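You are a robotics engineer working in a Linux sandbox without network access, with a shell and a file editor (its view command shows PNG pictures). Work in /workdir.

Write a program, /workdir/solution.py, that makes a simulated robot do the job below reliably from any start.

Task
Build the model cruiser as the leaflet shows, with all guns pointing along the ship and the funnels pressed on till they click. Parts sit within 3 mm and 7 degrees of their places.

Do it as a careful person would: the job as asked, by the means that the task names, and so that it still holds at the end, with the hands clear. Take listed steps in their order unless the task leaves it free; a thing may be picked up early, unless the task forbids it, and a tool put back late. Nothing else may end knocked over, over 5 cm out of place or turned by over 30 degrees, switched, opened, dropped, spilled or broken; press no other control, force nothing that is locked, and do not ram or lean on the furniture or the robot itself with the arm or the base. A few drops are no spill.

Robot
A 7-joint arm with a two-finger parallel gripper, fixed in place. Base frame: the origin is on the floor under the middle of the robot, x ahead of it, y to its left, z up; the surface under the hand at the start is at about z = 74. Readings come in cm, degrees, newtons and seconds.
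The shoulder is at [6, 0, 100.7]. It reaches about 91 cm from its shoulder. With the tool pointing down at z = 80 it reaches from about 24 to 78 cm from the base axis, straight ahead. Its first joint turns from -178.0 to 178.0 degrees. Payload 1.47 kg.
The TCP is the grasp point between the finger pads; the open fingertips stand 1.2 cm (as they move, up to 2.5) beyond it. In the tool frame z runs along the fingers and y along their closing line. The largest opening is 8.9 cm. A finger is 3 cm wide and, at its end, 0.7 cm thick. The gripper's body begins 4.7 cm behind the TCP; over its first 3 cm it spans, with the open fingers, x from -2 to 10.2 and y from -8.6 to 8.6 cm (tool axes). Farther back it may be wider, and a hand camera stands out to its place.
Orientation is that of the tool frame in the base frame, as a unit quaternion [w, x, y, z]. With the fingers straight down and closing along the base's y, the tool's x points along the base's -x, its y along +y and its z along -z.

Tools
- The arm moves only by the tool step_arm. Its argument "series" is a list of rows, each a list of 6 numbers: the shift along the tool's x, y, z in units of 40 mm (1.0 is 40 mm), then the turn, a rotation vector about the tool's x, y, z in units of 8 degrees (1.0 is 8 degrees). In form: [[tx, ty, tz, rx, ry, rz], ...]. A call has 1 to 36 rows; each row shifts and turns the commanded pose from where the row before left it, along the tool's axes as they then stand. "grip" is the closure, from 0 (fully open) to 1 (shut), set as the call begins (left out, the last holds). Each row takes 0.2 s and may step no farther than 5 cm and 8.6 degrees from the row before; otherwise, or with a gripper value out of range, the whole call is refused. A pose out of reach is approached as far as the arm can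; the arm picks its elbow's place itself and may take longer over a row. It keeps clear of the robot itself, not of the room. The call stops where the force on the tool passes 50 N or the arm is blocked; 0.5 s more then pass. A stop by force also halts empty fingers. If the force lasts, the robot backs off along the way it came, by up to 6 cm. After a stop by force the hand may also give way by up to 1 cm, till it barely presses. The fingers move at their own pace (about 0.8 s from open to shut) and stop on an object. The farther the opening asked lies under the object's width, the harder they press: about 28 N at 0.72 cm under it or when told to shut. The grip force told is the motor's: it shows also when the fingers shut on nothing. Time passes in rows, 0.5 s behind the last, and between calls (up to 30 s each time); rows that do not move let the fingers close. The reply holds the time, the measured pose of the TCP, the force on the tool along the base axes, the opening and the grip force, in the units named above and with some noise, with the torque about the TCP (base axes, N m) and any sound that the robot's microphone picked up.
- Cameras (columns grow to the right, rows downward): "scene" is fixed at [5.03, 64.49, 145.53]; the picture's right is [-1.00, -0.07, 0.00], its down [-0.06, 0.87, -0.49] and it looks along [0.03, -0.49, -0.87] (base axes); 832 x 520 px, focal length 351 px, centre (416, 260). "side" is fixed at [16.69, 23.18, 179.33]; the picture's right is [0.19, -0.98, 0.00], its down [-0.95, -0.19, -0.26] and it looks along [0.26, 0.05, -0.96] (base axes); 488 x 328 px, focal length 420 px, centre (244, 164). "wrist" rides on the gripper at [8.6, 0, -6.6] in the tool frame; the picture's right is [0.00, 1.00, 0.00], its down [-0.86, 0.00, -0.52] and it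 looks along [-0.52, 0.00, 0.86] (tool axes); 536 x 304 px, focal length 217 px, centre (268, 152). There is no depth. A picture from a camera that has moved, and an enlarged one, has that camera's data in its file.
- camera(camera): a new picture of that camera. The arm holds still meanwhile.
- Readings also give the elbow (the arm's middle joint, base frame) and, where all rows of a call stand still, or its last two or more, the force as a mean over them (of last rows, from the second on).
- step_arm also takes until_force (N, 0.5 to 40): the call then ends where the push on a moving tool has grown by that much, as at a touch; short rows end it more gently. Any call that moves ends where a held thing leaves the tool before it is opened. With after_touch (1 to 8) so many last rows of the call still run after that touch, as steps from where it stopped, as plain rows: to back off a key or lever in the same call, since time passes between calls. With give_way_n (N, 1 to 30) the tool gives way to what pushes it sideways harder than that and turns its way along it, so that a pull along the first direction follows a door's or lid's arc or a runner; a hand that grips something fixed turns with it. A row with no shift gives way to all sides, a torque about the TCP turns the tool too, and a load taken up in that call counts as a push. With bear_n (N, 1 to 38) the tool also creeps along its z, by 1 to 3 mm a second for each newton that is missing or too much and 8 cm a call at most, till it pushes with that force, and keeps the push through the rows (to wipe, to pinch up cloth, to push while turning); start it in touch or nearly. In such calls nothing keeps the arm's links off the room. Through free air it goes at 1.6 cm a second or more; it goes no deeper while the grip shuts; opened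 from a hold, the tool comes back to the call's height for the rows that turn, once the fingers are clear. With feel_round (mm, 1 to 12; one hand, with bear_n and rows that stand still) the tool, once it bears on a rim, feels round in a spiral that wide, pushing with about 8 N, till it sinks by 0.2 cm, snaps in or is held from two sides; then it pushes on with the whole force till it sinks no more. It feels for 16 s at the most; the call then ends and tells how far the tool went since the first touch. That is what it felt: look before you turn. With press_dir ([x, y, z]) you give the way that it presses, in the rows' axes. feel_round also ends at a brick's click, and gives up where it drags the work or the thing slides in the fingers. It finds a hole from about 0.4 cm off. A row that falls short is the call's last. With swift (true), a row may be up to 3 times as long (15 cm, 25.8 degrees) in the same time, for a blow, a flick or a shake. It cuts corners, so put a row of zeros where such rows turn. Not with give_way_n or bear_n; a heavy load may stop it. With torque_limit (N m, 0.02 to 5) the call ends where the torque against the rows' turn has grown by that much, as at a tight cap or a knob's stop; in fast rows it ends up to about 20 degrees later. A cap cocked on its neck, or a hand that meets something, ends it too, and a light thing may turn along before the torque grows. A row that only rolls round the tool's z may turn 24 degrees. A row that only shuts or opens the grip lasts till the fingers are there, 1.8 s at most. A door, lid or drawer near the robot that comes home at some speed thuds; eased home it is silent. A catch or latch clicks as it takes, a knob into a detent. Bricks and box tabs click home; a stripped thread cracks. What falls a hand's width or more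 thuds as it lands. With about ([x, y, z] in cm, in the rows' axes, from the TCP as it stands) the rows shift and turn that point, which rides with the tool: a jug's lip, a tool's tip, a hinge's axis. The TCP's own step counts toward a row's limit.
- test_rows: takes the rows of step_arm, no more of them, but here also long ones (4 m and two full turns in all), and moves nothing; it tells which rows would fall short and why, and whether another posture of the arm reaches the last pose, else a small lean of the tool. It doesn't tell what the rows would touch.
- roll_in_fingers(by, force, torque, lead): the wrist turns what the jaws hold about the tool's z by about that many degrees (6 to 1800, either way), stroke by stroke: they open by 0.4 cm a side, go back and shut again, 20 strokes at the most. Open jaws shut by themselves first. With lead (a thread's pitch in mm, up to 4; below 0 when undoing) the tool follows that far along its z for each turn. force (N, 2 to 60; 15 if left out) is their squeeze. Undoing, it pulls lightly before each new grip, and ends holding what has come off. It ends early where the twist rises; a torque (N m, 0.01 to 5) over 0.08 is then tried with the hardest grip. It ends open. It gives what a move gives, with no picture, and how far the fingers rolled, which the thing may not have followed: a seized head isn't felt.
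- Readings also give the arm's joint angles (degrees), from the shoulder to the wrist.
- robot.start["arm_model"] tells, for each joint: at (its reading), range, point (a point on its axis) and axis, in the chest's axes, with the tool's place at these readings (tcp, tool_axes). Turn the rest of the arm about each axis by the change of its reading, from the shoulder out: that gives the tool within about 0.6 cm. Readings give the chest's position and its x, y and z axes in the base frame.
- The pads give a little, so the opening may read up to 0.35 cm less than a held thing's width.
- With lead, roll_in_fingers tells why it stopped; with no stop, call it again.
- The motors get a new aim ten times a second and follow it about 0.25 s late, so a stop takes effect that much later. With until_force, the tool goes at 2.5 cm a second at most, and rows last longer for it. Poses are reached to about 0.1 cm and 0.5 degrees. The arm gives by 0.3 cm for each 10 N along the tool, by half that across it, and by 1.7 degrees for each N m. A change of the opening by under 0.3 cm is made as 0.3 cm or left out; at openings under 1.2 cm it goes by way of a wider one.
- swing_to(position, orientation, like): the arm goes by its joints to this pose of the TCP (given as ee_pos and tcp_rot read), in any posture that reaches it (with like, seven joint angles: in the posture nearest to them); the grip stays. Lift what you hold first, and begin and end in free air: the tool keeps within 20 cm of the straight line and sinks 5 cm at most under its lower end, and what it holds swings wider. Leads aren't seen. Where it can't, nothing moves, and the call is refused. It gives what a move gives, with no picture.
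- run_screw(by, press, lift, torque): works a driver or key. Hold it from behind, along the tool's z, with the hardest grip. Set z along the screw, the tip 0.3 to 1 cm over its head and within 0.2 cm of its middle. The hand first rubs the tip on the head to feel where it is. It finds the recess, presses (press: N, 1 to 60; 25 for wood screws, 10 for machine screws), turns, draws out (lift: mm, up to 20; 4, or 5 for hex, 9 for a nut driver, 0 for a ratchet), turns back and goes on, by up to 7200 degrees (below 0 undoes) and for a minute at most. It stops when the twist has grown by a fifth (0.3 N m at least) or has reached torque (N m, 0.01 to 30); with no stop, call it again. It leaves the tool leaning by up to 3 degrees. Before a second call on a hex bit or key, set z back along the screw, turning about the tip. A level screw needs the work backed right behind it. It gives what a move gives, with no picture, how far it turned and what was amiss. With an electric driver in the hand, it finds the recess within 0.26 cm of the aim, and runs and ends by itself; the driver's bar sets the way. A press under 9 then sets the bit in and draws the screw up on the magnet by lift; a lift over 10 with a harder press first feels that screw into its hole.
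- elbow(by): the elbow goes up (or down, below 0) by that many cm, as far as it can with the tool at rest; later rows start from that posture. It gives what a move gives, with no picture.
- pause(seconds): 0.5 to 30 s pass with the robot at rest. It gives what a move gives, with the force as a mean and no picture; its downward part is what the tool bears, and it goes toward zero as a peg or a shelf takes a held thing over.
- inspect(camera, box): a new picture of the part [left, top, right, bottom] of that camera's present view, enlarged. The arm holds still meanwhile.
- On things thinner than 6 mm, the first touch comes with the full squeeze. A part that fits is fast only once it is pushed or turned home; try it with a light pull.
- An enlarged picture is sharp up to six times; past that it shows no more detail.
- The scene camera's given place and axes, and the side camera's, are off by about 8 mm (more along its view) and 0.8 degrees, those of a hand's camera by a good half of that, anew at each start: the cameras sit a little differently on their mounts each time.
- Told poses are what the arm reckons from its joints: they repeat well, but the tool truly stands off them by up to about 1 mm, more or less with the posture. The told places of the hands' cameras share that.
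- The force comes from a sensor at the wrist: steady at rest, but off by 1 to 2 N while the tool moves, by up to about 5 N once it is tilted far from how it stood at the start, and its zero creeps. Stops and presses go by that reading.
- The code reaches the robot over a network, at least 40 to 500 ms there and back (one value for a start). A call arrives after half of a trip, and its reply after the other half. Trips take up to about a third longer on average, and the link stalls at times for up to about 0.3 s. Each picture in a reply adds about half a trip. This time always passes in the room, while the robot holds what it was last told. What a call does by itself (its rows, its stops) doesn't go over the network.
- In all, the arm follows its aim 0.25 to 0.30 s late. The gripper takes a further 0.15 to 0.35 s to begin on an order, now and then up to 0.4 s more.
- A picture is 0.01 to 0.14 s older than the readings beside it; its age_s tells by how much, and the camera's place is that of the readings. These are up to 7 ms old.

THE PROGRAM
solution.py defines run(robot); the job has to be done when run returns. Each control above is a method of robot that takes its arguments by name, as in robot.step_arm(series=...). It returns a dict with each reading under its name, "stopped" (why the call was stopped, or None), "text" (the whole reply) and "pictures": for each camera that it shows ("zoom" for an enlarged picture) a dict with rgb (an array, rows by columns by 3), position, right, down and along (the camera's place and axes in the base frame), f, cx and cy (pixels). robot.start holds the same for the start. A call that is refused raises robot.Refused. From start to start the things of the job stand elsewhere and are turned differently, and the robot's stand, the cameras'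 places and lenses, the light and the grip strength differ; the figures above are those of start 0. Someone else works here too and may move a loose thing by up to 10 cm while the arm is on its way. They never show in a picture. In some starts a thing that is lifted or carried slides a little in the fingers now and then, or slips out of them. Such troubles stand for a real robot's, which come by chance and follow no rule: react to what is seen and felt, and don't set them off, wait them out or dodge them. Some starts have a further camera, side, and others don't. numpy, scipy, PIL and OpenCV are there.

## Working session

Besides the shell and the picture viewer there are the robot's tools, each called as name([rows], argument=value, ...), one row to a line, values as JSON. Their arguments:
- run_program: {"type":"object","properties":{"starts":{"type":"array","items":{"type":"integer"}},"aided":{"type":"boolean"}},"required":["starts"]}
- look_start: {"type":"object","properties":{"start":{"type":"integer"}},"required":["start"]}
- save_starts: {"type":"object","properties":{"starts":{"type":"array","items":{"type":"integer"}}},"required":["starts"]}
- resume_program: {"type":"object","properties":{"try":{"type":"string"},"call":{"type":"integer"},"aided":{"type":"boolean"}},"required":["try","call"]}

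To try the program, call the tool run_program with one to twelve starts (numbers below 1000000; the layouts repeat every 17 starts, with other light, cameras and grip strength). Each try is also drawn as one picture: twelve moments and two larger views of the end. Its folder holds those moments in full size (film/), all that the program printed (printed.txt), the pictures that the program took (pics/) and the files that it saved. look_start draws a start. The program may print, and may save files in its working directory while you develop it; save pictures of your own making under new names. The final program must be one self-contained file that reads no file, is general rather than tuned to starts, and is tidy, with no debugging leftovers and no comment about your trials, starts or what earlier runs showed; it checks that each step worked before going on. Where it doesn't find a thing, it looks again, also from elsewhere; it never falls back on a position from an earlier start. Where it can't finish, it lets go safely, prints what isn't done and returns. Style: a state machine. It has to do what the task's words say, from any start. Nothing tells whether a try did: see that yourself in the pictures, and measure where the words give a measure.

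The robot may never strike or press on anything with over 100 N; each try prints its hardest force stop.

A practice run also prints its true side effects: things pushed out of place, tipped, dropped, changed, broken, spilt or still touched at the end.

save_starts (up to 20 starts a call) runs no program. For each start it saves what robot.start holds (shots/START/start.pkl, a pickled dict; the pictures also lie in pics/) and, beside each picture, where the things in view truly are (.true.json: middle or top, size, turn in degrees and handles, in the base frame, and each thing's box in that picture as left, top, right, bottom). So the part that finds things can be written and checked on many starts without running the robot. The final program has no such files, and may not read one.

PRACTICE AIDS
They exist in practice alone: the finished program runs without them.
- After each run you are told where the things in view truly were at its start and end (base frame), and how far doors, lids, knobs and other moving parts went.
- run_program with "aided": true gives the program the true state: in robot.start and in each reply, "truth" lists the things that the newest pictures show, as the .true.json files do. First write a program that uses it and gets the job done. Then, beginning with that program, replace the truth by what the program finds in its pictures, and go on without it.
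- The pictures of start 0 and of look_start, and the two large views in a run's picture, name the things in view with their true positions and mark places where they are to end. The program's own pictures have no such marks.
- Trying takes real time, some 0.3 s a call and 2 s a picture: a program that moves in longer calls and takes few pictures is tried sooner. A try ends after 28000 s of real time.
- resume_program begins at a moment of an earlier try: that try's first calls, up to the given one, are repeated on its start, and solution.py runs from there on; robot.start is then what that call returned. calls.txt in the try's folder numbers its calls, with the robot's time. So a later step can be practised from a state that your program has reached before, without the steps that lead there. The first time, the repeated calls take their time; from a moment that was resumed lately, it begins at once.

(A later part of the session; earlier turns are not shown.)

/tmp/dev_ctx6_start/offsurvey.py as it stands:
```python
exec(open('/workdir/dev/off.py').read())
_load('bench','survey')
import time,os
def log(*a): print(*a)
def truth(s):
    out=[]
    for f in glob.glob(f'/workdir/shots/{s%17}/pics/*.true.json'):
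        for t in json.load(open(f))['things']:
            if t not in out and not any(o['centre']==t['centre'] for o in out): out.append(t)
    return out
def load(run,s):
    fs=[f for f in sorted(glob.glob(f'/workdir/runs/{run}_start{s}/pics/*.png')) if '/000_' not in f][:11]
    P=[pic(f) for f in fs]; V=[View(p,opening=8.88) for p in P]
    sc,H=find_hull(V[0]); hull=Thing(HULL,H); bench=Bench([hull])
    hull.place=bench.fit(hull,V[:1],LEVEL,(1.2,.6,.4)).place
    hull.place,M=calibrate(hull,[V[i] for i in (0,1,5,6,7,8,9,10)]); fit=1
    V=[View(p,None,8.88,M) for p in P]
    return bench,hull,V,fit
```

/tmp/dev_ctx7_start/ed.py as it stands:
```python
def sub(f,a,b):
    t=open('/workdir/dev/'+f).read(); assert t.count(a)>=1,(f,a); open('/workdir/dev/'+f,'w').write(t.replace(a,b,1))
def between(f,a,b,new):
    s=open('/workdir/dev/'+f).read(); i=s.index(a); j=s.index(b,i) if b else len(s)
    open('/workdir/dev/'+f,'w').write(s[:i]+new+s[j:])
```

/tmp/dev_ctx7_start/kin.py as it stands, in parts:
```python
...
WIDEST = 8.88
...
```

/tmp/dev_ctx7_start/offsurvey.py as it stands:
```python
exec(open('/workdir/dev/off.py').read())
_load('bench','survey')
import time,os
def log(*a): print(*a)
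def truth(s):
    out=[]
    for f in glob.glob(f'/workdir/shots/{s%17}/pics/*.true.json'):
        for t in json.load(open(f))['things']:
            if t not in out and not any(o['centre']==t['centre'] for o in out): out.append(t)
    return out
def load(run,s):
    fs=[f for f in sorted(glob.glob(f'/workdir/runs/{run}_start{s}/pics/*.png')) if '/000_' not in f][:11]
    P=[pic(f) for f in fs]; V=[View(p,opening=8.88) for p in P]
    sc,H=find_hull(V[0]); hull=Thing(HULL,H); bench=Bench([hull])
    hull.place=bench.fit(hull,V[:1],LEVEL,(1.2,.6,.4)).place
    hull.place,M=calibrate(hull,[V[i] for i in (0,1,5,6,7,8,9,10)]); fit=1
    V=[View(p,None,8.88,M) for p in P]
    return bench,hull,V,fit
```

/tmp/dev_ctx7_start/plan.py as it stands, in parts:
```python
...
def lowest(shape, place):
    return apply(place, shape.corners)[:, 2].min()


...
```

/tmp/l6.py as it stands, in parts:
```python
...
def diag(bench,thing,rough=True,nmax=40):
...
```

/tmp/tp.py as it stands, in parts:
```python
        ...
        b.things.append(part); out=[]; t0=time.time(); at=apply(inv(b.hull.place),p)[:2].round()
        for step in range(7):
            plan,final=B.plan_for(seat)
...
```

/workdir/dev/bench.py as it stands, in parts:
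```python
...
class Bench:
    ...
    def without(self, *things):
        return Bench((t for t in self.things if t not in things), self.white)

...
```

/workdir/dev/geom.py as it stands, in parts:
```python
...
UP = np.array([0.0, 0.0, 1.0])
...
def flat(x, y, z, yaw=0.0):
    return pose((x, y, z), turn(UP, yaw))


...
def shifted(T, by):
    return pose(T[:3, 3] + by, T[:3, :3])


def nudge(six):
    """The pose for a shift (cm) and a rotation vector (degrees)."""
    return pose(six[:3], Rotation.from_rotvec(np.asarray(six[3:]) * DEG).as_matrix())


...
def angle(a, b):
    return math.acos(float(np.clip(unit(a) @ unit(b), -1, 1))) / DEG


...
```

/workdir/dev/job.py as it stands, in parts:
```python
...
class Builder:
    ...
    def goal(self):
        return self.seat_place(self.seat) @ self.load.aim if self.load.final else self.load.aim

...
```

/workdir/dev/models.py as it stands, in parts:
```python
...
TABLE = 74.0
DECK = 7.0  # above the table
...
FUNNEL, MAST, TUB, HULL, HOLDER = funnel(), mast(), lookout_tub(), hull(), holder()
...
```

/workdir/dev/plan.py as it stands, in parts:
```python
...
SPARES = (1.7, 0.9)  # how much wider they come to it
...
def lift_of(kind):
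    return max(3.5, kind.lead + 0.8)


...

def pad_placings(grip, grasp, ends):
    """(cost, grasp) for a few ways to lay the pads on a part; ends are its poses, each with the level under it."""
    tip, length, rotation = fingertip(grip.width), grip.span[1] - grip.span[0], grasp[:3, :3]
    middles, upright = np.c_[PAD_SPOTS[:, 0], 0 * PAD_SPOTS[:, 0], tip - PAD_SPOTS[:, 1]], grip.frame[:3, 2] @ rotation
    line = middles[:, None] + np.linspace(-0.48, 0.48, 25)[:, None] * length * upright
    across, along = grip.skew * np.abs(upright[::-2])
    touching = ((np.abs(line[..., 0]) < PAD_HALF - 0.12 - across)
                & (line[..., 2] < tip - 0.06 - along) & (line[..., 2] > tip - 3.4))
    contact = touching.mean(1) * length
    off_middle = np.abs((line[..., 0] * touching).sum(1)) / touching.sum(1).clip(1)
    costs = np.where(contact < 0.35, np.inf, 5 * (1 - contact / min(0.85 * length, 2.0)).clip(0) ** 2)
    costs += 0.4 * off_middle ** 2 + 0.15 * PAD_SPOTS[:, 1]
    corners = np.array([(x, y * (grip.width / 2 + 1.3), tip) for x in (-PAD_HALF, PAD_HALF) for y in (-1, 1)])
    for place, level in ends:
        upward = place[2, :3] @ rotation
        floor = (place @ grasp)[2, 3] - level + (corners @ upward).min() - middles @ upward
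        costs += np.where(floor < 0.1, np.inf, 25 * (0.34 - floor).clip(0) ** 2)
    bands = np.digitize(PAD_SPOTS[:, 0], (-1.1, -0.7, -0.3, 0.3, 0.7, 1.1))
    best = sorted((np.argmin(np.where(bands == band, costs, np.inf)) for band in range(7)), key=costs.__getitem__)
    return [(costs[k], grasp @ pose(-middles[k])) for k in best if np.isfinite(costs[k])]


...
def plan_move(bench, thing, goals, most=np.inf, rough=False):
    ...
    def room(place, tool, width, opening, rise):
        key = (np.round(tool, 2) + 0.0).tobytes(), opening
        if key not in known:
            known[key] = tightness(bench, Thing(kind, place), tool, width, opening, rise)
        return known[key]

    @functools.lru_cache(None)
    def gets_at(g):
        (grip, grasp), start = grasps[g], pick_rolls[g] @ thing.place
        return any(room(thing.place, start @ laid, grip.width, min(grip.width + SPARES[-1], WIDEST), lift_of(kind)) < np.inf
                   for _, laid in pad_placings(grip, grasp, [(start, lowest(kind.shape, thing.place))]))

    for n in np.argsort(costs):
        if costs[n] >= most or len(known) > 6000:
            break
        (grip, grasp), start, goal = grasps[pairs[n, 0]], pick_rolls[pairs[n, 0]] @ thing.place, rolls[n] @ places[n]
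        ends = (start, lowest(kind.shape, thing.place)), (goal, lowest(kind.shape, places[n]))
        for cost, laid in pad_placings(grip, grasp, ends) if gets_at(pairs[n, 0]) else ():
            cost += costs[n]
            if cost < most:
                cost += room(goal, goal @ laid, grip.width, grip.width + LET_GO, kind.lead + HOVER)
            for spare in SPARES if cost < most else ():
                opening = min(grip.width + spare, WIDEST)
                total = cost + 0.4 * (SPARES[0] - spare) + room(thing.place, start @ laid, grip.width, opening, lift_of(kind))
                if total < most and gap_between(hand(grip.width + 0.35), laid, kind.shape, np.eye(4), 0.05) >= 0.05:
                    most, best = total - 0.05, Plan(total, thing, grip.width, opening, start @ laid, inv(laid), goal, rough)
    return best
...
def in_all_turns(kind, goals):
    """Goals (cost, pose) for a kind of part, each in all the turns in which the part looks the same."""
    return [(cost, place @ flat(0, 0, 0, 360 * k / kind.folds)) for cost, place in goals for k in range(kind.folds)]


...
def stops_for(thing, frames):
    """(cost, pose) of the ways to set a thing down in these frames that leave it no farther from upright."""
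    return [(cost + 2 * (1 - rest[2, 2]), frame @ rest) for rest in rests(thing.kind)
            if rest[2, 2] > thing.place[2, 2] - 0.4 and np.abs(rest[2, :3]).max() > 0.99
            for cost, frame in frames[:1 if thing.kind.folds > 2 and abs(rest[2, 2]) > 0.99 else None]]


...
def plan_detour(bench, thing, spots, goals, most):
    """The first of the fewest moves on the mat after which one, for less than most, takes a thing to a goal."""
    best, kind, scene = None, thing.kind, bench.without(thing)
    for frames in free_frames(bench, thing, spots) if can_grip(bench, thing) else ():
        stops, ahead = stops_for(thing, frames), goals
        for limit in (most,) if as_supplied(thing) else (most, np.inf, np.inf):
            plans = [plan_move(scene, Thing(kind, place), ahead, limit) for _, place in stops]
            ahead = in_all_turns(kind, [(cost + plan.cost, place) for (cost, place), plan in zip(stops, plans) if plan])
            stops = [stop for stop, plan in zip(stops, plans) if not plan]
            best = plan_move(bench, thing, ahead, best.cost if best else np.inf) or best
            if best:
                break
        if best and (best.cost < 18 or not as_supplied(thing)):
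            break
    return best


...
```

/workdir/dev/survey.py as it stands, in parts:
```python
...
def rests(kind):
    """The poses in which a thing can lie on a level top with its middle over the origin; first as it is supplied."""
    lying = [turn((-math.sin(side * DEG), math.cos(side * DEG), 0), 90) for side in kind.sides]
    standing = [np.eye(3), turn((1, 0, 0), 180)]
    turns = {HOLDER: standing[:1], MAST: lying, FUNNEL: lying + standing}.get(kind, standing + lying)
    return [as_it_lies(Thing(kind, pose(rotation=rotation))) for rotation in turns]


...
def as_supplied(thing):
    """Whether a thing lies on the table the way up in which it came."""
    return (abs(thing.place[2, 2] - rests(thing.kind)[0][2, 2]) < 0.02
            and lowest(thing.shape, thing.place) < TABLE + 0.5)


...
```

```bash
cd /workdir; cat dev/survey.py dev/arm.py dev/debug.py
```

```text
# ---------------------------------------------------------------- finding things

WORK_AREA = np.array([(-42.0, -38.0), (46.0, 20.0)])  # about the hull, in its axes
TOPS = {HULL: 0.0, DECKHOUSE: 2.19, HOLDER: 2.5}  # the heights of the tops that a falling part may land on
CLEARLY = 0.42  # the least score of a fit that counts as the thing being there

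ON_TABLE = play(0.3, 0.06, 0.3, 5.0)
IN_HOLDER = play(0.2, 0.05, 2.0, 0.1)
ANYHOW = play(0.4, 0.3, 8.0, 8.0)
LEVEL = play(1.0, 0.01, 0.01, 2.0)
FINE = (0.5, 0.3, 0.18, 0.1, 0.06)  # the reaches of a fit in a near view


def is_there(fit):
    return max(fit.score, 0.75 * fit.match) > CLEARLY


def evidence(fit):
    """How much speaks for a fit: of two that agree with the pictures, the one that explains more of them."""
    return (fit.score - 0.3) * math.sqrt(fit.length)


def on_table(hull):
    return flat(*hull.place[:2, 3], TABLE, heading(hull.place[:, 0]))


def find_hull(view):
    """(score, pose) of what looks most like the hull, anywhere before the robot."""
    finder = Finder(view, np.eye(4), (-30, -105), (120, 105), 2.0)
    return max(finder.best(HULL.shape, pose((0, 0, TABLE + DECK)), range(0, 360, 3), 1), default=(0.0, None),
               key=lambda found: found[0])


def calibrate(hull, views):
    """The hull's pose and the camera's true seat on the hand, from views of the hull from all round; or None."""
    def misfit(values, scatter):
        place, mount = hull.place @ flat(*values[:4]), nudge(values[4:])
        errors = [(Sighting(view, hull.shape, inv(view.told @ mount) @ place).pixels(index) - pixels).ravel()
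                  / math.sqrt(len(index)) for view, index, pixels in singly]
        return np.concatenate(errors + [scatter * values / (1, 1, 0.1, 1, 0.4, 0.4, 0.5, 0.4, 0.4, 0.4)])

    singly = []
    for view in views:
        finder = Finder(view, on_table(hull), (-32, -10), (32, 10), 4.0)
        hits = finder.best(HULL.shape, pose((0, 0, DECK)), (-1.5, 0, 1.5), 1, 3.0)
        fit = Bench().fit(Thing(HULL, hits[0][1] if hits else hull.place), [view], play(0.5, 0.7, 0.7, 1), FINE)
        if fit.match > 0.6:
            singly.append((view, *view.sighting(hull.shape, fit.place).samples()[:2]))
    solution = optimize.least_squares(misfit, np.zeros(10), args=[0.25])
    solution = optimize.least_squares(misfit, solution.x, args=[math.sqrt(2 * solution.cost / max(len(singly), 1))])
    log('calibrate', len(singly), solution.cost, solution.x)  #DEV
    if len(singly) < len(views) - 2 or solution.cost > 5 * len(singly):
        return None
    return hull.place @ flat(*solution.x[:4]), nudge(solution.x[4:])


def straight_rim(mask, places):
    """The ends of the longest straight piece among the first marked cells of a mask's columns."""
    mask = ndimage.binary_opening(mask, np.ones((2, 4)))
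    columns = np.flatnonzero(mask.sum(0) > 3)
    points = places[mask.argmax(0)[columns], columns]
    best = points[:0]
    for a, b in itertools.combinations(points[::3], 2):
        if np.linalg.norm(b - a) > 6:
            close = points[np.abs((points - a) @ (unit(b - a)[::-1] * (1, -1))) < 0.5]
            best = close if len(close) > len(best) else best
    if len(best) < 20:
        return None
    middle = best.mean(0)
    along = np.linalg.svd(best - middle)[2][0]
    return middle + np.outer((best[[0, -1]] - middle) @ along, along)


def find_surroundings(view, hull):
    """Obstacles for the leaflet behind the hull and the other kit beside it, and the green mat's free places."""
    def colour_on_hull(points):
        return np.median(view.colours(view.pixels(apply(inv(view.camera) @ hull.place, points))), axis=0) + 1

    frame, obstacles = on_table(hull), []
    places = np.stack(np.meshgrid(np.arange(-50, 70, 0.5), np.arange(-42, 40, 0.5), 0.0), -1)[:, :, 0]
    pixels = view.pixels(apply(inv(view.camera) @ frame, places))
    shown = cv2.remap(view.unhidden([hull]), pixels.astype(np.float32), None, cv2.INTER_NEAREST) > 0
    red, green, blue = np.moveaxis(view.colours(pixels) + 1, -1, 0)
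    x, y, places = places[..., 0], places[..., 1], places[..., :2]
    white = colour_on_hull(np.concatenate([np.c_[circle(1.0) + (at, 0), np.full(24, 0.4)] for at in (-17.6, 17.6)]))
    wood = colour_on_hull(np.c_[circle(2.5) * (2, 1), np.zeros(24)])

    paper = (blue / red > (white[2] / white[0] + wood[2] / wood[0]) / 2) & (green > 0.55 * wood[1]) & (red > 0.8 * green)
    ends = straight_rim(shown & paper & (y > 7) & (np.abs(x) < 40), places)
    if ends is not None:
        half = np.linalg.norm(ends[1] - ends[0]) / 2 + 1.5
        layers = [(rectangle(half, 12 - front / 2) + (0, 12 + front / 2), z) for front, z in ((-0.6, 0), (15, 26.5))]
        obstacles.append(obstacle(frame @ flat(*ends.mean(0), 0, heading(ends[1] - ends[0])), Solid(layers, seen=False)))

    before = shown & (np.abs(x) < 22) & (np.abs(y + 15) < 8)
    blueness = blue / green / np.median((blue / green)[before])
    other_mat = shown & (blueness > 1.45) & (red < green) & (x > 20)
    ends = straight_rim(other_mat.T, places.transpose(1, 0, 2))
    if ends is not None:
        edge = frame @ flat(*ends[1], 0, heading(ends[1] - ends[0]) - 90)
        obstacles.append(obstacle(edge, box((4, -38, 0), (12, 0, 2.8)), box((11, -42, 0), (35, 4, 14)),
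                                  box((7, 4, 0), (35, 30, 28))))
    mat = ndimage.binary_closing(shown & (green > 1.1 * red) & (blueness < 1.25), iterations=6)
    return obstacles, apply(frame, np.c_[places.reshape(-1, 2), 0 * x.ravel()][
        (ndimage.binary_erosion(mat, iterations=6) & (x % 2 == 0) & (y % 2 == 0)).ravel()])


@functools.lru_cache(None)
def rests(kind):
    """The poses in which a thing can lie on a level top with its middle over the origin; first as it is supplied."""
    lying = [turn((-math.sin(side * DEG), math.cos(side * DEG), 0), 90) for side in kind.sides]
    standing = [np.eye(3), turn((1, 0, 0), 180)]
    turns = {HOLDER: standing[:1], MAST: lying, FUNNEL: lying + standing}.get(kind, standing + lying)
    return [as_it_lies(Thing(kind, pose(rotation=rotation))) for rotation in turns]


def as_it_lies(thing):
    """A thing's pose, shifted to stand over the origin."""
    return shifted(thing.place, -np.r_[thing.middle[:2], lowest(thing.shape, thing.place)])


def as_supplied(thing):
    """Whether a thing lies on the table the way up in which it came."""
    return (abs(thing.place[2, 2] - rests(thing.kind)[0][2, 2]) < 0.02
            and lowest(thing.shape, thing.place) < TABLE + 0.5)


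def is_perched(thing):
    """Whether a loose part has come to lie on another thing."""
    return lowest(thing.shape, thing.place) > TABLE + 1.3


def turns_for(kind, rest):
    """Yaws that are close enough for no edge of the thing to slip between them."""
    radius = np.linalg.norm(apply(rest, kind.shape.corners)[:, :2], axis=1).max()
    span = 360 / kind.folds if abs(rest[2, 2]) > 0.99 else 360
    return np.linspace(0, span, int(math.ceil(span * radius / 28)), endpoint=False)


def finders_for(bench, views, tumbled):
    """A finder for each view and each level top that it shows: the table, and for tumbled things also the kit's."""
    tops, finders = [(on_table(bench.hull), WORK_AREA, None)], []
    tops += [(t.place @ pose(TOPS[t.kind] * UP), (t.shape.low[:2], t.shape.high[:2]), t)
             for t in bench.things if tumbled and t.kind in TOPS and t.place[2, 2] > 0.99]
    for (frame, area, owner), view in itertools.product(tops, views):
        grid = np.stack(np.meshgrid(*np.linspace(*area, 90).T, 0.0), -1).reshape(-1, 3)
        shown = grid[view.shows(apply(frame, grid)), :2]
        higher = [t for t in bench.without(owner).things if apply(t.place, t.shape.corners)[:, 2].max() > frame[2, 3]
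                  and not (owner and t.kind is HULL and owner.middle[2] > TABLE + DECK)]
        if len(shown) > 30:
            finders.append(Finder(view, frame, shown.min(0) - 3, shown.max(0) + 3, 8.0 if tumbled else 6.0, higher))
    return finders


def likely_places(bench, finders, kind, poses, count):
    """The likeliest poses of a kind of thing, each with the place of the camera that saw it so."""
    hits, chosen, known = [], [], bench.of_kind(kind)
    for finder, rest in itertools.product(finders, poses):
        for score, place in finder.best(kind.shape, rest, turns_for(kind, rest), min(count + 3, 7)):
            thing = Thing(kind, place)
            hits.append((score * (0.3 + bench.likeness(thing, [finder.view])), thing, finder.view.camera[:3, 3]))
    for _, thing, eye in sorted(hits, key=lambda hit: -hit[0]):
        new = (np.abs(thing.middle - t.middle).max() > 0.7 or angle(thing.place[2, :3], t.place[2, :3]) > 20
               for t, _ in chosen)
        if len(chosen) < count and all(new) and not any(np.linalg.norm(t.middle - thing.middle) < 1.0 for t in known):
            chosen.append((thing, eye))
    return chosen


def propped(bench, thing, eye):
    """Poses in which a thing would look much the same from the eye, but lean or lie on what is near it."""
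    ray, poses = (eye - thing.middle) / (eye - thing.middle)[2], []
    level = np.linalg.svd((apply(thing.place, thing.shape.corners) - thing.middle) * (1, 1, 0), full_matrices=False)[2]
    for tilt in [0 * UP] + [axis * degrees for axis in level[:2] for degrees in (-40, -20, 20, 40)]:
        place = moved(thing.place, thing.middle, np.r_[0, 0, 0, tilt])
        sunk = lowest(thing.shape, thing.place) - lowest(thing.shape, place)
        raised = (shifted(place, up * ray) for up in np.arange(sunk, 3.0, 0.3))
        poses += itertools.islice((T for T in raised if bench.bedding(Thing(thing.kind, T)) > -0.15), 1)
    return poses


def best_fit(bench, kind, starts, views, spread, reaches=(0.4, 0.25, 0.15)):
    """The fit with the most evidence from these starts and their half turns; a sunk or floating one scores less."""
    fits = []
    for start, half_turn in itertools.product(starts, (0, 180)):
        thing = Thing(kind, moved(start, Thing(kind, start).middle, (0, 0, 0, 0, 0, half_turn)))
        fit = bench.fit(thing, [view for view in views if view.shows(thing.middle, -40)], spread, reaches, Fit)
        gap = bench.bedding(fit.thing)
        fit.score *= math.exp(-0.5 * ((gap - np.clip(gap, -0.25, 0.7)) / 0.4) ** 2)
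        fits.append(fit)
    return max(fits, key=evidence)


def which_way_up(bench, thing, views):
    """The best fit of a thing in the place where it was found, as it seemed to lie or tipped over."""
    tips = [(0, 0, 0, degrees, 0, 0) for degrees in (0, 90, 180, 270)] + [(0, 0, 0, 0, 90, 0), (0, 0, 0, 0, 270, 0)]
    starts = [thing.place @ moved(np.eye(4), thing.shape.middle, tip) for tip in tips]
    return best_fit(bench, thing.kind, starts, views, ANYHOW, FINE[:4])


def candidates(bench, views, finders, kind, count, tumbled):
    """Fits for the likeliest places of a kind of thing."""
    hits, fits = likely_places(bench, finders, kind, rests(kind)[:None if tumbled else int(kind is not MAST)], count), []
    for thing, _ in hits:
        starts = [thing.place @ flat(0, 0, 0, swing) for swing in ((0, -18, 18) if kind is SMALL_TURRET else (0,))]
        fits.append(best_fit(bench, kind, starts, views, ANYHOW if tumbled else ON_TABLE))
    if tumbled and all(fit.score < 0.72 for fit in fits):
        fits += [best_fit(bench, kind, [thing.place] + propped(bench, thing, eye), views, ANYHOW, (1.0, 0.6, 0.35, 0.2, 0.15))
                 for thing, eye in hits[:6]]
    return fits


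def find_things(bench, views, wanted, tumbled=False):
    """Adds to the bench as many of the wanted kinds as show clearly; tumbled ones may lie anyhow and on anything."""
    def accept(fits):
        for fit in sorted(fits, key=evidence, reverse=True):
            log('  cand', fit.thing.kind.name, fit.score, fit.match, evidence(fit), fit.thing.middle, fit.place[2, :3])  #DEV
            if fit.score > CLEARLY and fit.match > 0.58 * tumbled and fit.thing.kind in wanted \
                    and not bench.overlaps(fit.thing):
                wanted.remove(fit.thing.kind)
                bench.things.append(fit.thing)
                log('   found')  #DEV

    wanted = list(wanted)
    for large in (True, False) if tumbled else (True, False, False):
        kinds = [kind for kind in KINDS if kind in wanted and (kind in (DECKHOUSE, HOLDER)) == large]
        finders = finders_for(bench, views, tumbled) if kinds else []
        accept([fit for kind in kinds
                for fit in candidates(bench, views, finders, kind, wanted.count(kind) + (9 if tumbled else 3), tumbled)])
        for holder, hole in itertools.product(bench.of_kind(HOLDER), MAST_HOLES) if large and MAST in wanted else ():
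            accept([bench.fit(Thing(MAST, holder.place @ hole), views, IN_HOLDER, (0.8, 0.4, 0.2))])
# ---------------------------------------------------------------- moving

class Arm:
    """The robot's controls in terms of tool poses, with its latest readings."""

    def __init__(self, robot):
        self.robot, self.mount, self.clicked = robot, np.eye(4), False
        self.take(robot.start)

    def take(self, reply):
        w, x, y, z = reply['tcp_rot']
        self.pose = pose(reply['ee_pos'], Rotation.from_quat([x, y, z, w]).as_matrix())
        self.opening, self.squeeze = reply['gripper_width'], reply['gripper_force']
        self.force, self.joints = np.array(reply['wrist_force']), np.array(reply['joint angles'])
        self.stopped, self.at_rest = reply.get('stopped'), False
        self.clicked |= any(noise in str(reply.get('heard', '')) for noise in ('snap', 'click'))
        self.text = reply.get('text', '')  #DEV
        log('   .', self.pose[:3, 3], 'w', self.opening, self.squeeze, 'F', self.force, 'j', self.joints.round(), self.stopped or '', sound(self.text))  #DEV
        return not self.stopped

    def is_at(self, goal):
        off = six_of(inv(self.pose) @ goal)
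        return np.linalg.norm(off[:3]) < 0.6 and np.linalg.norm(off[3:]) < 3

    def follow(self, poses, **options):
        """Goes through the poses, one a row; False if the arm was stopped on the way."""
        for first in range(0, len(poses), 36):
            if first and not self.is_at(poses[first - 1]):
                return False
            part = [self.pose] + list(poses[first:first + 36])
            rows = np.array([six_of(inv(a) @ b) for a, b in zip(part, part[1:])]) / (4, 4, 4, 8, 8, 8)
            for half, most in ((rows[:, :3], 1.24), (rows[:, 3:], 1.07)):
                half /= np.maximum(np.linalg.norm(half, axis=1, keepdims=True) / most, 1)
            if not self.take(self.robot.step_arm(series=rows.tolist(), **options)):
                return False
        return True

    def straight(self, *goals, step=2.0, **options):
        poses, at = [], self.pose
        for goal in goals:
            move = six_of(inv(at) @ goal)
            n = 1 + int(max(np.linalg.norm(move[:3]) / step, np.linalg.norm(move[3:]) / 5))
            poses += [at @ nudge(move * (k + 1) / n) for k in range(n)]
            at = goal
        return self.follow(poses, **options)

    def shift(self, by, step=2.0, **options):
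        """A plain shift in whole millimetres of the base's axes, which is as fine as the arm steps."""
        return self.straight(shifted(self.pose, np.round(by, 1)), step=step, **options)

    @staticmethod
    def closure(opening):
        return float(np.clip(1 - opening / WIDEST, 0, 1))

    def set_fingers(self, opening):
        self.take(self.robot.step_arm(series=[[0.0] * 6] * 2, grip=self.closure(opening)))

    def polar(self):
        values = polar(self.pose)
        values[5] = wrap(values[5] + self.joints[6]) - self.joints[6]
        return values

    def out_of_posture(self, by):
        """Whether the elbow has drifted aside by so many degrees, or is about to bend the wrong way."""
        return abs(self.joints[2]) > by or self.joints[3] < 28

    def straighten(self):
        """Brings the elbow back up where it is out of posture; the hand has to be in free air."""
        posture = Posture(self.pose)
        if self.out_of_posture(15) and np.isfinite(posture.strain[0]):
            x, y, z, w = Rotation.from_matrix(self.pose[:3, :3]).as_quat()
            try:
                self.take(self.robot.swing_to(position=self.pose[:3, 3].tolist(), orientation=[w, x, y, z],
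                                              like=posture.joints[0].tolist()))
            except self.robot.Refused:
                pass

    def wait(self, seconds):
        self.take(self.robot.pause(seconds=seconds))
        self.at_rest = True

    def look(self, point=None, width=None):
        """A wrist picture: the whole view, or about width cm of it round a point."""
        if not self.at_rest:
            self.wait(0.5)
        if point is None:
            picture = self.robot.camera(camera='wrist')['pictures']['wrist']
        else:
            whole = self.robot.start['pictures']['wrist']
            size = np.array(whole['rgb'].shape[1::-1], float)
            x, y, z = apply(inv(self.pose @ CAMERA @ self.mount), point)
            half = size / 2 * np.clip(width * whole['f'] / max(z, 1) / size[0], 1 / 6, 1)
            middle = np.clip((whole['cx'], whole['cy']) + whole['f'] * np.array([x, y]) / max(z, 1), half, size - half)
            box = [*(middle - half).tolist(), *(middle + half).tolist()]
            picture = self.robot.inspect(camera='wrist', box=box)['pictures']['zoom']
        return View(picture, self.pose, self.opening, self.mount)


def joined(a, b):
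    """Tool poses a row apart between two polar poses, drawn in where they would lie out of reach."""
    d = b - a
    length = np.linalg.norm([d[0] * DEG * max(a[1], b[1]), d[1], d[2]])
    turning = abs(d[0] + d[5]) + math.hypot(d[3], d[4]) + abs(d[0]) * DEG * math.hypot(*b[3:5])
    if length < 0.02 and turning < 0.1:
        return []
    n = 1 + int(max(length / 3.2, turning / 7.5))
    shares = np.unique(np.r_[0.4, 1:n, n - 0.4, n]) / n
    return [from_polar(values) for values in drawn_in(a + d * shares[:, None])]


def drawn_in(values):
    values = np.array(values, float).reshape(-1, 6)
    for _ in range(3):
        values[:, 1] -= 1.1 * (Posture([from_polar(v) for v in values]).stretch - FULL_STRETCH).clip(0)
    return values


import pickle, time, re  #DEV
np.set_printoptions(precision=2, suppress=True, linewidth=200)  #DEV
LOG = open('log.txt', 'w')  #DEV
def log(*a):  #DEV
    print('%6.1f' % time.process_time(), *[round(x, 3) if isinstance(x, float) else x for x in a], file=LOG, flush=True)  #DEV
def sound(t):  #DEV
    return ' | '.join(l for l in t.split('\n') if re.search('sound|hear|click|thud|short|felt|sank', l))  #DEV
def show(p):  #DEV
    a, b = Posture(p.pick), Posture(p.goal @ inv(p.in_hand))  #DEV
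    return '%s cost %.1f w %.1f/%.1f lean %.0f %.0f str %.1f %.1f tw %.0f %.0f tilt %.1f pad %s at %s' % (p.thing.kind.name, p.cost, p.width, p.opening, a.lean[0], b.lean[0], a.stretch[0], b.stretch[0], a.joints[0, 6], b.joints[0, 6], angle(p.goal[:3, 2], UP), p.in_hand[:3, 3].round(1), p.thing.middle)  #DEV
KEPT = [0]  #DEV
def keep(name, view, things, others):  #DEV
    im = (255 * (view.image[:, :, ::-1].clip(0, 255) / 255.) ** .7).astype('u1')  #DEV
    for k, t in enumerate(things):  #DEV
        s = view.sighting(t.shape, t.place, [o for o in list(things) + list(others) if o is not t])  #DEV
        for u, v in s.samples()[1]: cv2.circle(im, (int(round(u * 8)), int(round(v * 8))), 5, (255, 255, 0) if k else (255, 0, 255), -1, cv2.LINE_AA, 3)  #DEV
    KEPT[0] += 1; cv2.imwrite('k%03d_%s.jpg' % (KEPT[0], name), im); log('   kept', KEPT[0])  #DEV
DUMPS = [0]  #DEV
def dump(name, b, views):  #DEV
    DUMPS[0] += 1; log('   dump', DUMPS[0])  #DEV
    pickle.dump(dict(plain(b), pose=b.arm.pose, truth=b.robot.truths[-len(views):], load=b.load and dict(b.load.__dict__, thing=None, kind=b.load.kind.name), seat=b.seat.name if b.seat else None,  #DEV
        views=[(v.tool, v.f, v.centre, v.opening, cv2.imencode('.png', v.raw)[1]) for v in views]), open('d%03d_%s.pkl' % (DUMPS[0], name), 'wb'))  #DEV
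RESUME = None  #DEV
class Counting:  #DEV
    def __init__(self, robot):  #DEV
        self.truths = []  #DEV
        self.real, self.calls, self.Refused, self.start = robot, 0, robot.Refused, robot.start  #DEV
        if RESUME: self.start = dict(robot.pause(seconds=0.5), pictures={'wrist': dict(rgb=np.zeros((304, 536, 3)), f=216.8, cx=268., cy=152.)})  #DEV
    def __getattr__(self, name):  #DEV
        def call(**k):  #DEV
            self.calls += 1  #DEV
            r = getattr(self.real, name)(**k)  #DEV
            if name in ('inspect', 'camera'): self.truths.append(r.get('truth'))  #DEV
            return r  #DEV
        return call  #DEV
def plain(b):  #DEV
    T = [(t.kind.name, t.place, t.seat.name if t.seat else None, [s.__dict__ for s in t.shape.solids] if t.kind.name == 'obstacle' else None) for t in b.bench.things]  #DEV
    return dict(things=T, white=b.bench.white, mount=b.arm.mount, spots=b.spots, tries=b.tries, given_up=b.given_up, clicked=b.clicked)  #DEV
def things_of(d):  #DEV
    out = []  #DEV
    for name, place, seat, solids in d['things']:  #DEV
        if solids:  #DEV
            S = [Solid.__new__(Solid) for _ in solids]  #DEV
            for s, x in zip(S, solids): s.__dict__.update(x, patches=[])  #DEV
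            out.append(obstacle(place, *S))  #DEV
        else:  #DEV
            out.append(Thing(next(k for k in KINDS + (HULL,) if k.name == name), place)); out[-1].seat = next((s for s in SEATS if s.name == seat), None)  #DEV
    return out  #DEV
def checkpoint(b):  #DEV
    pickle.dump(plain(b), open('c%04d.pkl' % b.robot.calls, 'wb'))  #DEV
def restore(b):  #DEV
    d = pickle.loads(RESUME)  #DEV
    b.bench, b.arm.mount, b.spots, b.tries, b.given_up = Bench(things_of(d), d['white']), d['mount'], d['spots'], d['tries'], d['given_up']  #DEV
    b.clicked, b.changed = d.get('clicked') or {t.seat.name for t in b.bench.of_kind(FUNNEL) if t.seat}, True  #DEV
    return State.CHOOSE  #DEV
TROUBLE = 0  #DEV
DROPS = {}  #DEV
def trouble(b, route):  #DEV
    rng = DROPS.setdefault('rng', np.random.default_rng(int(1000 * abs(b.bench.hull.place[0, 3])) % 9973))  #DEV
    if b.seat.name in DROPS or len(route) < 8 or not b.load.final: return route  #DEV
    DROPS[b.seat.name] = 1  #DEV
    if rng.random() > TROUBLE: return route  #DEV
    k = min(int(len(route) * rng.uniform(0.3, 1.0)), len(route) - 2)  #DEV
    b.arm.follow(route[:k]); log('TROUBLE', b.seat.name, k, len(route), b.held().middle)  #DEV
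    b.arm.follow(route[k:k + 3] + route[k + 2:k + 3] * 2, grip=b.arm.closure(b.load.width + 0.6)); b.arm.set_fingers(b.load.width - SQUEEZE)  #DEV
    b.check_load(); return route[k + 3:] or route[-1:]  #DEV
```

```bash
cd /workdir; cp -r dev /tmp/dev_ctx8_start; cat dev/ed.py dev/b dev/build.sh
python3 - <<'E'
exec(open('dev/ed.py').read())
f='dev/plan.py'
sub(f,'''def pad_placings(grip, grasp, ends):
    """(cost, grasp) for a few ways to lay the pads on a part; ends are its poses, each with the level under it."""''',
'''def pad_placings(grip, grasp, floors):
    """(cost, grasp) for a few ways to lay the pads on a part; floors are planes, in its frame, to keep above."""''')
sub(f,'''    for place, level in ends:
        upward = place[2, :3] @ rotation
        floor = (place @ grasp)[2, 3] - level + (corners @ upward).min() - middles @ upward
        costs += np.where(floor < 0.1, np.inf, 25 * (0.34 - floor).clip(0) ** 2)
''','''    for plane in np.array(floors) @ grasp:
        height = plane[3] + (corners @ plane[:3]).min() - middles @ plane[:3]
        costs += np.where(height < 0.02, np.inf, 25 * (0.34 - height).clip(0) ** 2 + 6 * (height < 0.1))
''')
sub(f,'''    @functools.lru_cache(None)
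    def gets_at(g):
        (grip, grasp), start = grasps[g], pick_rolls[g] @ thing.place
        return any(room(thing.place, start @ laid, grip.width, min(grip.width + SPARES[-1], WIDEST), lift_of(kind)) < np.inf
                   for _, laid in pad_placings(grip, grasp, [(start, lowest(kind.shape, thing.place))]))
''','''    @functools.lru_cache(None)
    def placings(g, *floors):
        under = (pick_rolls[g] @ thing.place)[2] - (0, 0, 0, lowest(kind.shape, thing.place))
        return pad_placings(*grasps[g], (under,) + floors)

    @functools.lru_cache(None)
    def gets_at(g):
        width, start = grasps[g][0].width, pick_rolls[g] @ thing.place
        return any(room(thing.place, start @ laid, width, min(width + SPARES[-1], WIDEST), lift_of(kind)) < np.inf
                   for _, laid in placings(g))
''')
sub(f,'''        (grip, grasp), start, goal = grasps[pairs[n, 0]], pick_rolls[pairs[n, 0]] @ thing.place, rolls[n] @ places[n]
        ends = (start, lowest(kind.shape, thing.place)), (goal, lowest(kind.shape, places[n]))
        for cost, laid in pad_placings(grip, grasp, ends) if gets_at(pairs[n, 0]) else ():
''','''        g, goal = pairs[n, 0], rolls[n] @ places[n]
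        grip, start = grasps[g][0], pick_rolls[g] @ thing.place
        level = places[n, 2, 3] if places[n, 2, 3] > TABLE + DECK - 0.5 and kind is not TUB else TABLE
        for cost, laid in placings(g, tuple((goal[2] - (0, 0, 0, level)).round(3))) if gets_at(g) else ():
''')
sub(f,'''    return [(cost + 2 * (1 - rest[2, 2]), frame @ rest) for rest in rests(thing.kind)
            if rest[2, 2] > thing.place[2, 2] - 0.4 and np.abs(rest[2, :3]).max() > 0.99
''','''    return [(cost + 2 * (1 - rest[2, 2]), frame @ rest) for rest in rests(thing.kind)
            if rest[2, 2] > thing.place[2, 2] - 0.4 and np.abs(rest[2, :3]).max() > 0.99
''')
sub(f,'''            ahead = in_all_turns(kind, [(cost + plan.cost, place) for (cost, place), plan in zip(stops, plans) if plan])
''','''            ahead = in_all_turns(kind, [(cost + plan.cost + 8 * fall, shifted(place, fall * UP))
                                        for (cost, place), plan in zip(stops, plans) if plan for fall in falls])
''')
sub(f,'''    best, kind, scene = None, thing.kind, bench.without(thing)
''','''    best, kind, scene = None, thing.kind, bench.without(thing)
    falls = (0,) if as_supplied(thing) else (0, 0.5, 1.0)  # leaning fingers may have to let go of a low part early
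''')
E
dev/b; cat dev/replay.py; timeout 500 python3 /tmp/tp.py 1 "small turret" 2 & timeout 500 python3 /tmp/tp.py 1 "lookout tub,mast" 2; wait
```

```text
def sub(f,a,b):
    t=open('/workdir/dev/'+f).read(); assert t.count(a)>=1,(f,a); open('/workdir/dev/'+f,'w').write(t.replace(a,b,1))
def between(f,a,b,new):
    s=open('/workdir/dev/'+f).read(); i=s.index(a); j=s.index(b,i) if b else len(s)
    open('/workdir/dev/'+f,'w').write(s[:i]+new+s[j:])
#!/bin/bash
/workdir/dev/build.sh $1 bench.py survey.py plan.py job.py
#!/bin/bash
# usage: build.sh [final] modules...
cd /workdir/dev
if [ "$1" = final ]; then shift; cat head.py geom.py models.py kin.py vis.py arm.py "$@" | grep -v '#DEV' > ../solution.py
else cat head.py debug.py geom.py models.py kin.py vis.py arm.py $@ > ../solution.py; fi
python3 -m py_compile ../solution.py && wc -l ../solution.py
2282 ../solution.py
exec(open('/workdir/dev/offsurvey.py').read())
_load('arm','plan','job')
src=open('/workdir/dev/debug.py').read(); exec(src[src.index('def sound'):])
def keep(*a): pass
def dump(*a): pass
BYNAME={k.name:k for k in KINDS+(HULL,)}
def undump(run,n):
    f=glob.glob(f'/workdir/runs/{run}/d{n:03d}_*.pkl')[0]; d=pickle.load(open(f,'rb')); V=[]
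    for tool,fl,centre,opening,png in d['views']:
        V.append(View(dict(rgb=cv2.imdecode(png,1),f=fl,cx=centre[0]+.5,cy=centre[1]+.5,right=(1,0,0),down=(0,1,0),along=(0,0,1),position=(0,0,0)),tool,opening,d['mount']))
    T=things_of(d)
    d['bench']=Bench(T,d['white']); d['V']=V; d['seat']=next((s for s in SEATS if s.name==d['seat']),None); d['name']=f.split('_')[-1][:-4]
    return d
def dumps(run):
    for f in sorted(glob.glob(f'/workdir/runs/{run}/d*.pkl')):
        yield int(f.split('/')[-1][1:4]), f.split('_')[-1][:-4]
small turret 1 tilt 180 [-22. -14.] 162s bridge  w3.5 0/0->0 c1 | funnel  w2.4 0/0->90 c2 | funnel  w2.4 0/0->90 c2 |  w1.9 0/0->180 c5 | deckhouse  w3.9 0/0->0 c3 | funnel  w2.4 0/0->90 c3 | lookout tub  w2.1 0/0->0 c2
lookout tub 1 tilt 180 [ 10. -16.] 252s  w2.1 0/0->180 c5 |  w2.1 0/0->180 c5 |  w2.1 0/0->180 c5 |  w2.1 0/0->180 c5 |  w2.1 0/0->180 c5 |  w2.1 0/0->180 c5 |  w2.1 0/0->180 c5
small turret 1 tilt 180 [-26.  -6.] 194s lookout tub  w2.1 0/0->0 c1 |  w1.9 0/0->180 c5 | deckhouse  w3.9 0/0->0 c3 | funnel  w2.4 0/0->90 c5 | lookout tub  w2.1 0/0->0 c2 | lifeboat  w1.6 8/8->0 c1 |  w1.9 8/7->180 c5
lookout tub 1 tilt 180 [-22. -14.] 242s  w2.1 0/0->180 c5 |  w2.1 0/0->180 c5 |  w2.1 0/0->180 c5 |  w2.1 0/0->180 c5 |  w2.1 0/0->180 c5 |  w2.1 0/0->180 c5 |  w2.1 0/0->180 c5Traceback (most recent call last):
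  File "<stdin>", line 3, in <module>
  File "<string>", line 2, in sub
FileNotFoundError: [Errno 2] No such file or directory: '/workdir/dev/dev/plan.py'
```

```bash
cd /workdir; python3 - <<'E'
exec(open('dev/ed.py').read())
f='plan.py'
sub(f,'''def pad_placings(grip, grasp, ends):
    """(cost, grasp) for a few ways to lay the pads on a part; ends are its poses, each with the level under it."""''',
'''def pad_placings(grip, grasp, floors):
    """(cost, grasp) for a few ways to lay the pads on a part; floors are planes, in its frame, to keep above."""''')
between(f,'''    for place, level in ends:''','''    bands = np.digitize''','''    for plane in np.array(floors) @ grasp:
        height = plane[3] + (corners @ plane[:3]).min() - middles @ plane[:3]
        costs += np.where(height < 0.02, np.inf, 25 * (0.34 - height).clip(0) ** 2 + 6 * (height < 0.1))
''')
between(f,'''    @functools.lru_cache(None)
    def gets_at(g):''','''    for n in np.argsort(costs):
        if costs[n] >= most''','''    @functools.lru_cache(None)
    def placings(g, *floors):
        under = (pick_rolls[g] @ thing.place)[2] - (0, 0, 0, lowest(kind.shape, thing.place))
        return pad_placings(*grasps[g], (under,) + floors)

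    @functools.lru_cache(None)
    def gets_at(g):
        width, start = grasps[g][0].width, pick_rolls[g] @ thing.place
        return any(room(thing.place, start @ laid, width, min(width + SPARES[-1], WIDEST), lift_of(kind)) < np.inf
                   for _, laid in placings(g))

''')
between(f,'''        (grip, grasp), start, goal = grasps[pairs''','''            cost += costs[n]''','''        g, goal = pairs[n, 0], rolls[n] @ places[n]
        grip, start = grasps[g][0], pick_rolls[g] @ thing.place
        level = places[n, 2, 3] if places[n, 2, 3] > TABLE + DECK - 0.5 and kind is not TUB else TABLE
        for cost, laid in placings(g, tuple((goal[2] - (0, 0, 0, level)).round(3))) if gets_at(g) else ():
''')
sub(f,'''            ahead = in_all_turns(kind, [(cost + plan.cost, place) for (cost, place), plan in zip(stops, plans) if plan])
''','''            ahead = in_all_turns(kind, [(cost + plan.cost + 8 * fall, shifted(place, fall * UP))
                                        for (cost, place), plan in zip(stops, plans) if plan for fall in falls])
''')
sub(f,'''    best, kind, scene = None, thing.kind, bench.without(thing)
''','''    best, kind, scene = None, thing.kind, bench.without(thing)
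    falls = (0,) if as_supplied(thing) else (0, 0.5, 1.0)  # leaning fingers may have to let go of a low part early
''')
E
dev/b && sed -i 's/for step in range(7)/for step in range(5)/' /tmp/tp.py; timeout 200 python3 /tmp/tp.py 1 "small turret" 1 & timeout 200 python3 /tmp/tp.py 1 "mast,lookout tub" 1; wait
```

```text
2289 ../solution.py
small turret 1 tilt 180 [-22. -14.] 10s  w2.1 60/40->90 c38 |  w1.9 60/30->0 c14 |  w1.9 0/0->0 c1
small turret 2 tilt 90 [-26.  -6.] 1s  w1.9 31/60->0 c24 |  w1.9 0/0->0 c1
small turret 3 tilt 90 [ 16. -20.] 10s funnel  w2.4 7/7->90 c2 |  w4.3 8/8->90 c26 |  w4.3 60/30->0 c19 |  w1.9 0/0->0 c1
mast 0 tilt 90 [ 10. -16.] 22s  w0.7 0/0->90 c3 |  w0.7 0/0->90 c3 |  w0.7 0/0->90 c3 |  w0.7 0/0->90 c3 |  w0.7 0/0->90 c3
small turret 4 tilt 90 [ 16. -24.] 9s  w4.3 8/8->90 c26 |  w4.3 60/30->0 c18 |  w1.9 0/0->0 c1
lookout tub 1 tilt 180 [-22. -14.] 8s  w2.1 60/30->90 c20 |  w2.1 45/45->0 c6
lookout tub 2 tilt 90 [ -4. -10.] 0s  w2.1 33/60->0 c10
```

```bash
cd /workdir; cat > /tmp/tm.py <<'E'
exec(open('/workdir/dev/replay.py').read())
rest=rests(MAST)[0]; place=flat(50,0,TABLE)@rest
print(place.round(2))
for grip in MAST.grips:
  for flip in (-90,90):
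    level = grip.frame @ flat(*grip.middle, np.mean(grip.span), grip.heading + flip) @ np.diag([-1.0, 1, -1, 1])
    if abs((place@level)[2,1])<.1 and flip>0:
        for pitch in np.arange(-180,180,7.5):
            g=level@nudge((0,0,0,0,pitch,0))
            if (place@g)[2,2]<-.45:
                P=pad_placings(grip,g,[place[2]-(0,0,0,TABLE)])
                print(grip.heading,pitch,'lean %.0f'%angle((place@g)[:3,2],-UP),'at seat %.0f'%angle(g[:3,2],-UP),[round(c,1) for c,_ in P])
E
python3 /tmp/tm.py
```

```text
[[ 0.    0.    1.   43.9 ]
 [ 0.    1.    0.    0.  ]
 [-1.    0.    0.   74.34]
 [ 0.    0.    0.    1.  ]]
90 30.0 lean 60 at seat 30 [np.float64(12.0), np.float64(12.2)]
90 37.5 lean 52 at seat 38 [np.float64(12.0), np.float64(12.1)]
90 45.0 lean 45 at seat 45 [np.float64(12.3), np.float64(12.3), np.float64(12.3)]
90 52.5 lean 38 at seat 53 [np.float64(12.0), np.float64(12.1), np.float64(12.1)]
90 60.0 lean 30 at seat 60 [np.float64(11.5), np.float64(11.7), np.float64(11.9)]
90 67.5 lean 23 at seat 68 [np.float64(4.9), np.float64(5.0), np.float64(5.2), np.float64(11.4)]
90 75.0 lean 15 at seat 75 [np.float64(4.3), np.float64(4.3), np.float64(4.4), np.float64(4.5)]
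90 82.5 lean 8 at seat 83 [np.float64(2.2), np.float64(2.2), np.float64(2.3), np.float64(2.3), np.float64(4.3), np.float64(10.1), np.float64(11.5)]
90 90.0 lean 0 at seat 90 [np.float64(0.2), np.float64(0.3), np.float64(0.3), np.float64(0.4), np.float64(0.4), np.float64(1.0), np.float64(1.0)]
90 97.5 lean 8 at seat 97 [np.float64(2.2), np.float64(2.2), np.float64(2.3), np.float64(2.3), np.float64(4.3), np.float64(10.1), np.float64(11.5)]
90 105.0 lean 15 at seat 105 [np.float64(4.3), np.float64(4.3), np.float64(4.4), np.float64(4.5)]
90 112.5 lean 23 at seat 112 [np.float64(4.9), np.float64(5.0), np.float64(5.2), np.float64(11.4)]
90 120.0 lean 30 at seat 120 [np.float64(11.5), np.float64(11.7), np.float64(11.9)]
90 127.5 lean 38 at seat 127 [np.float64(12.0), np.float64(12.1), np.float64(12.1)]
90 135.0 lean 45 at seat 135 [np.float64(12.3), np.float64(12.3), np.float64(12.3)]
90 142.5 lean 53 at seat 142 [np.float64(12.0), np.float64(12.1)]
90 150.0 lean 60 at seat 150 [np.float64(12.0), np.float64(12.2)]
```

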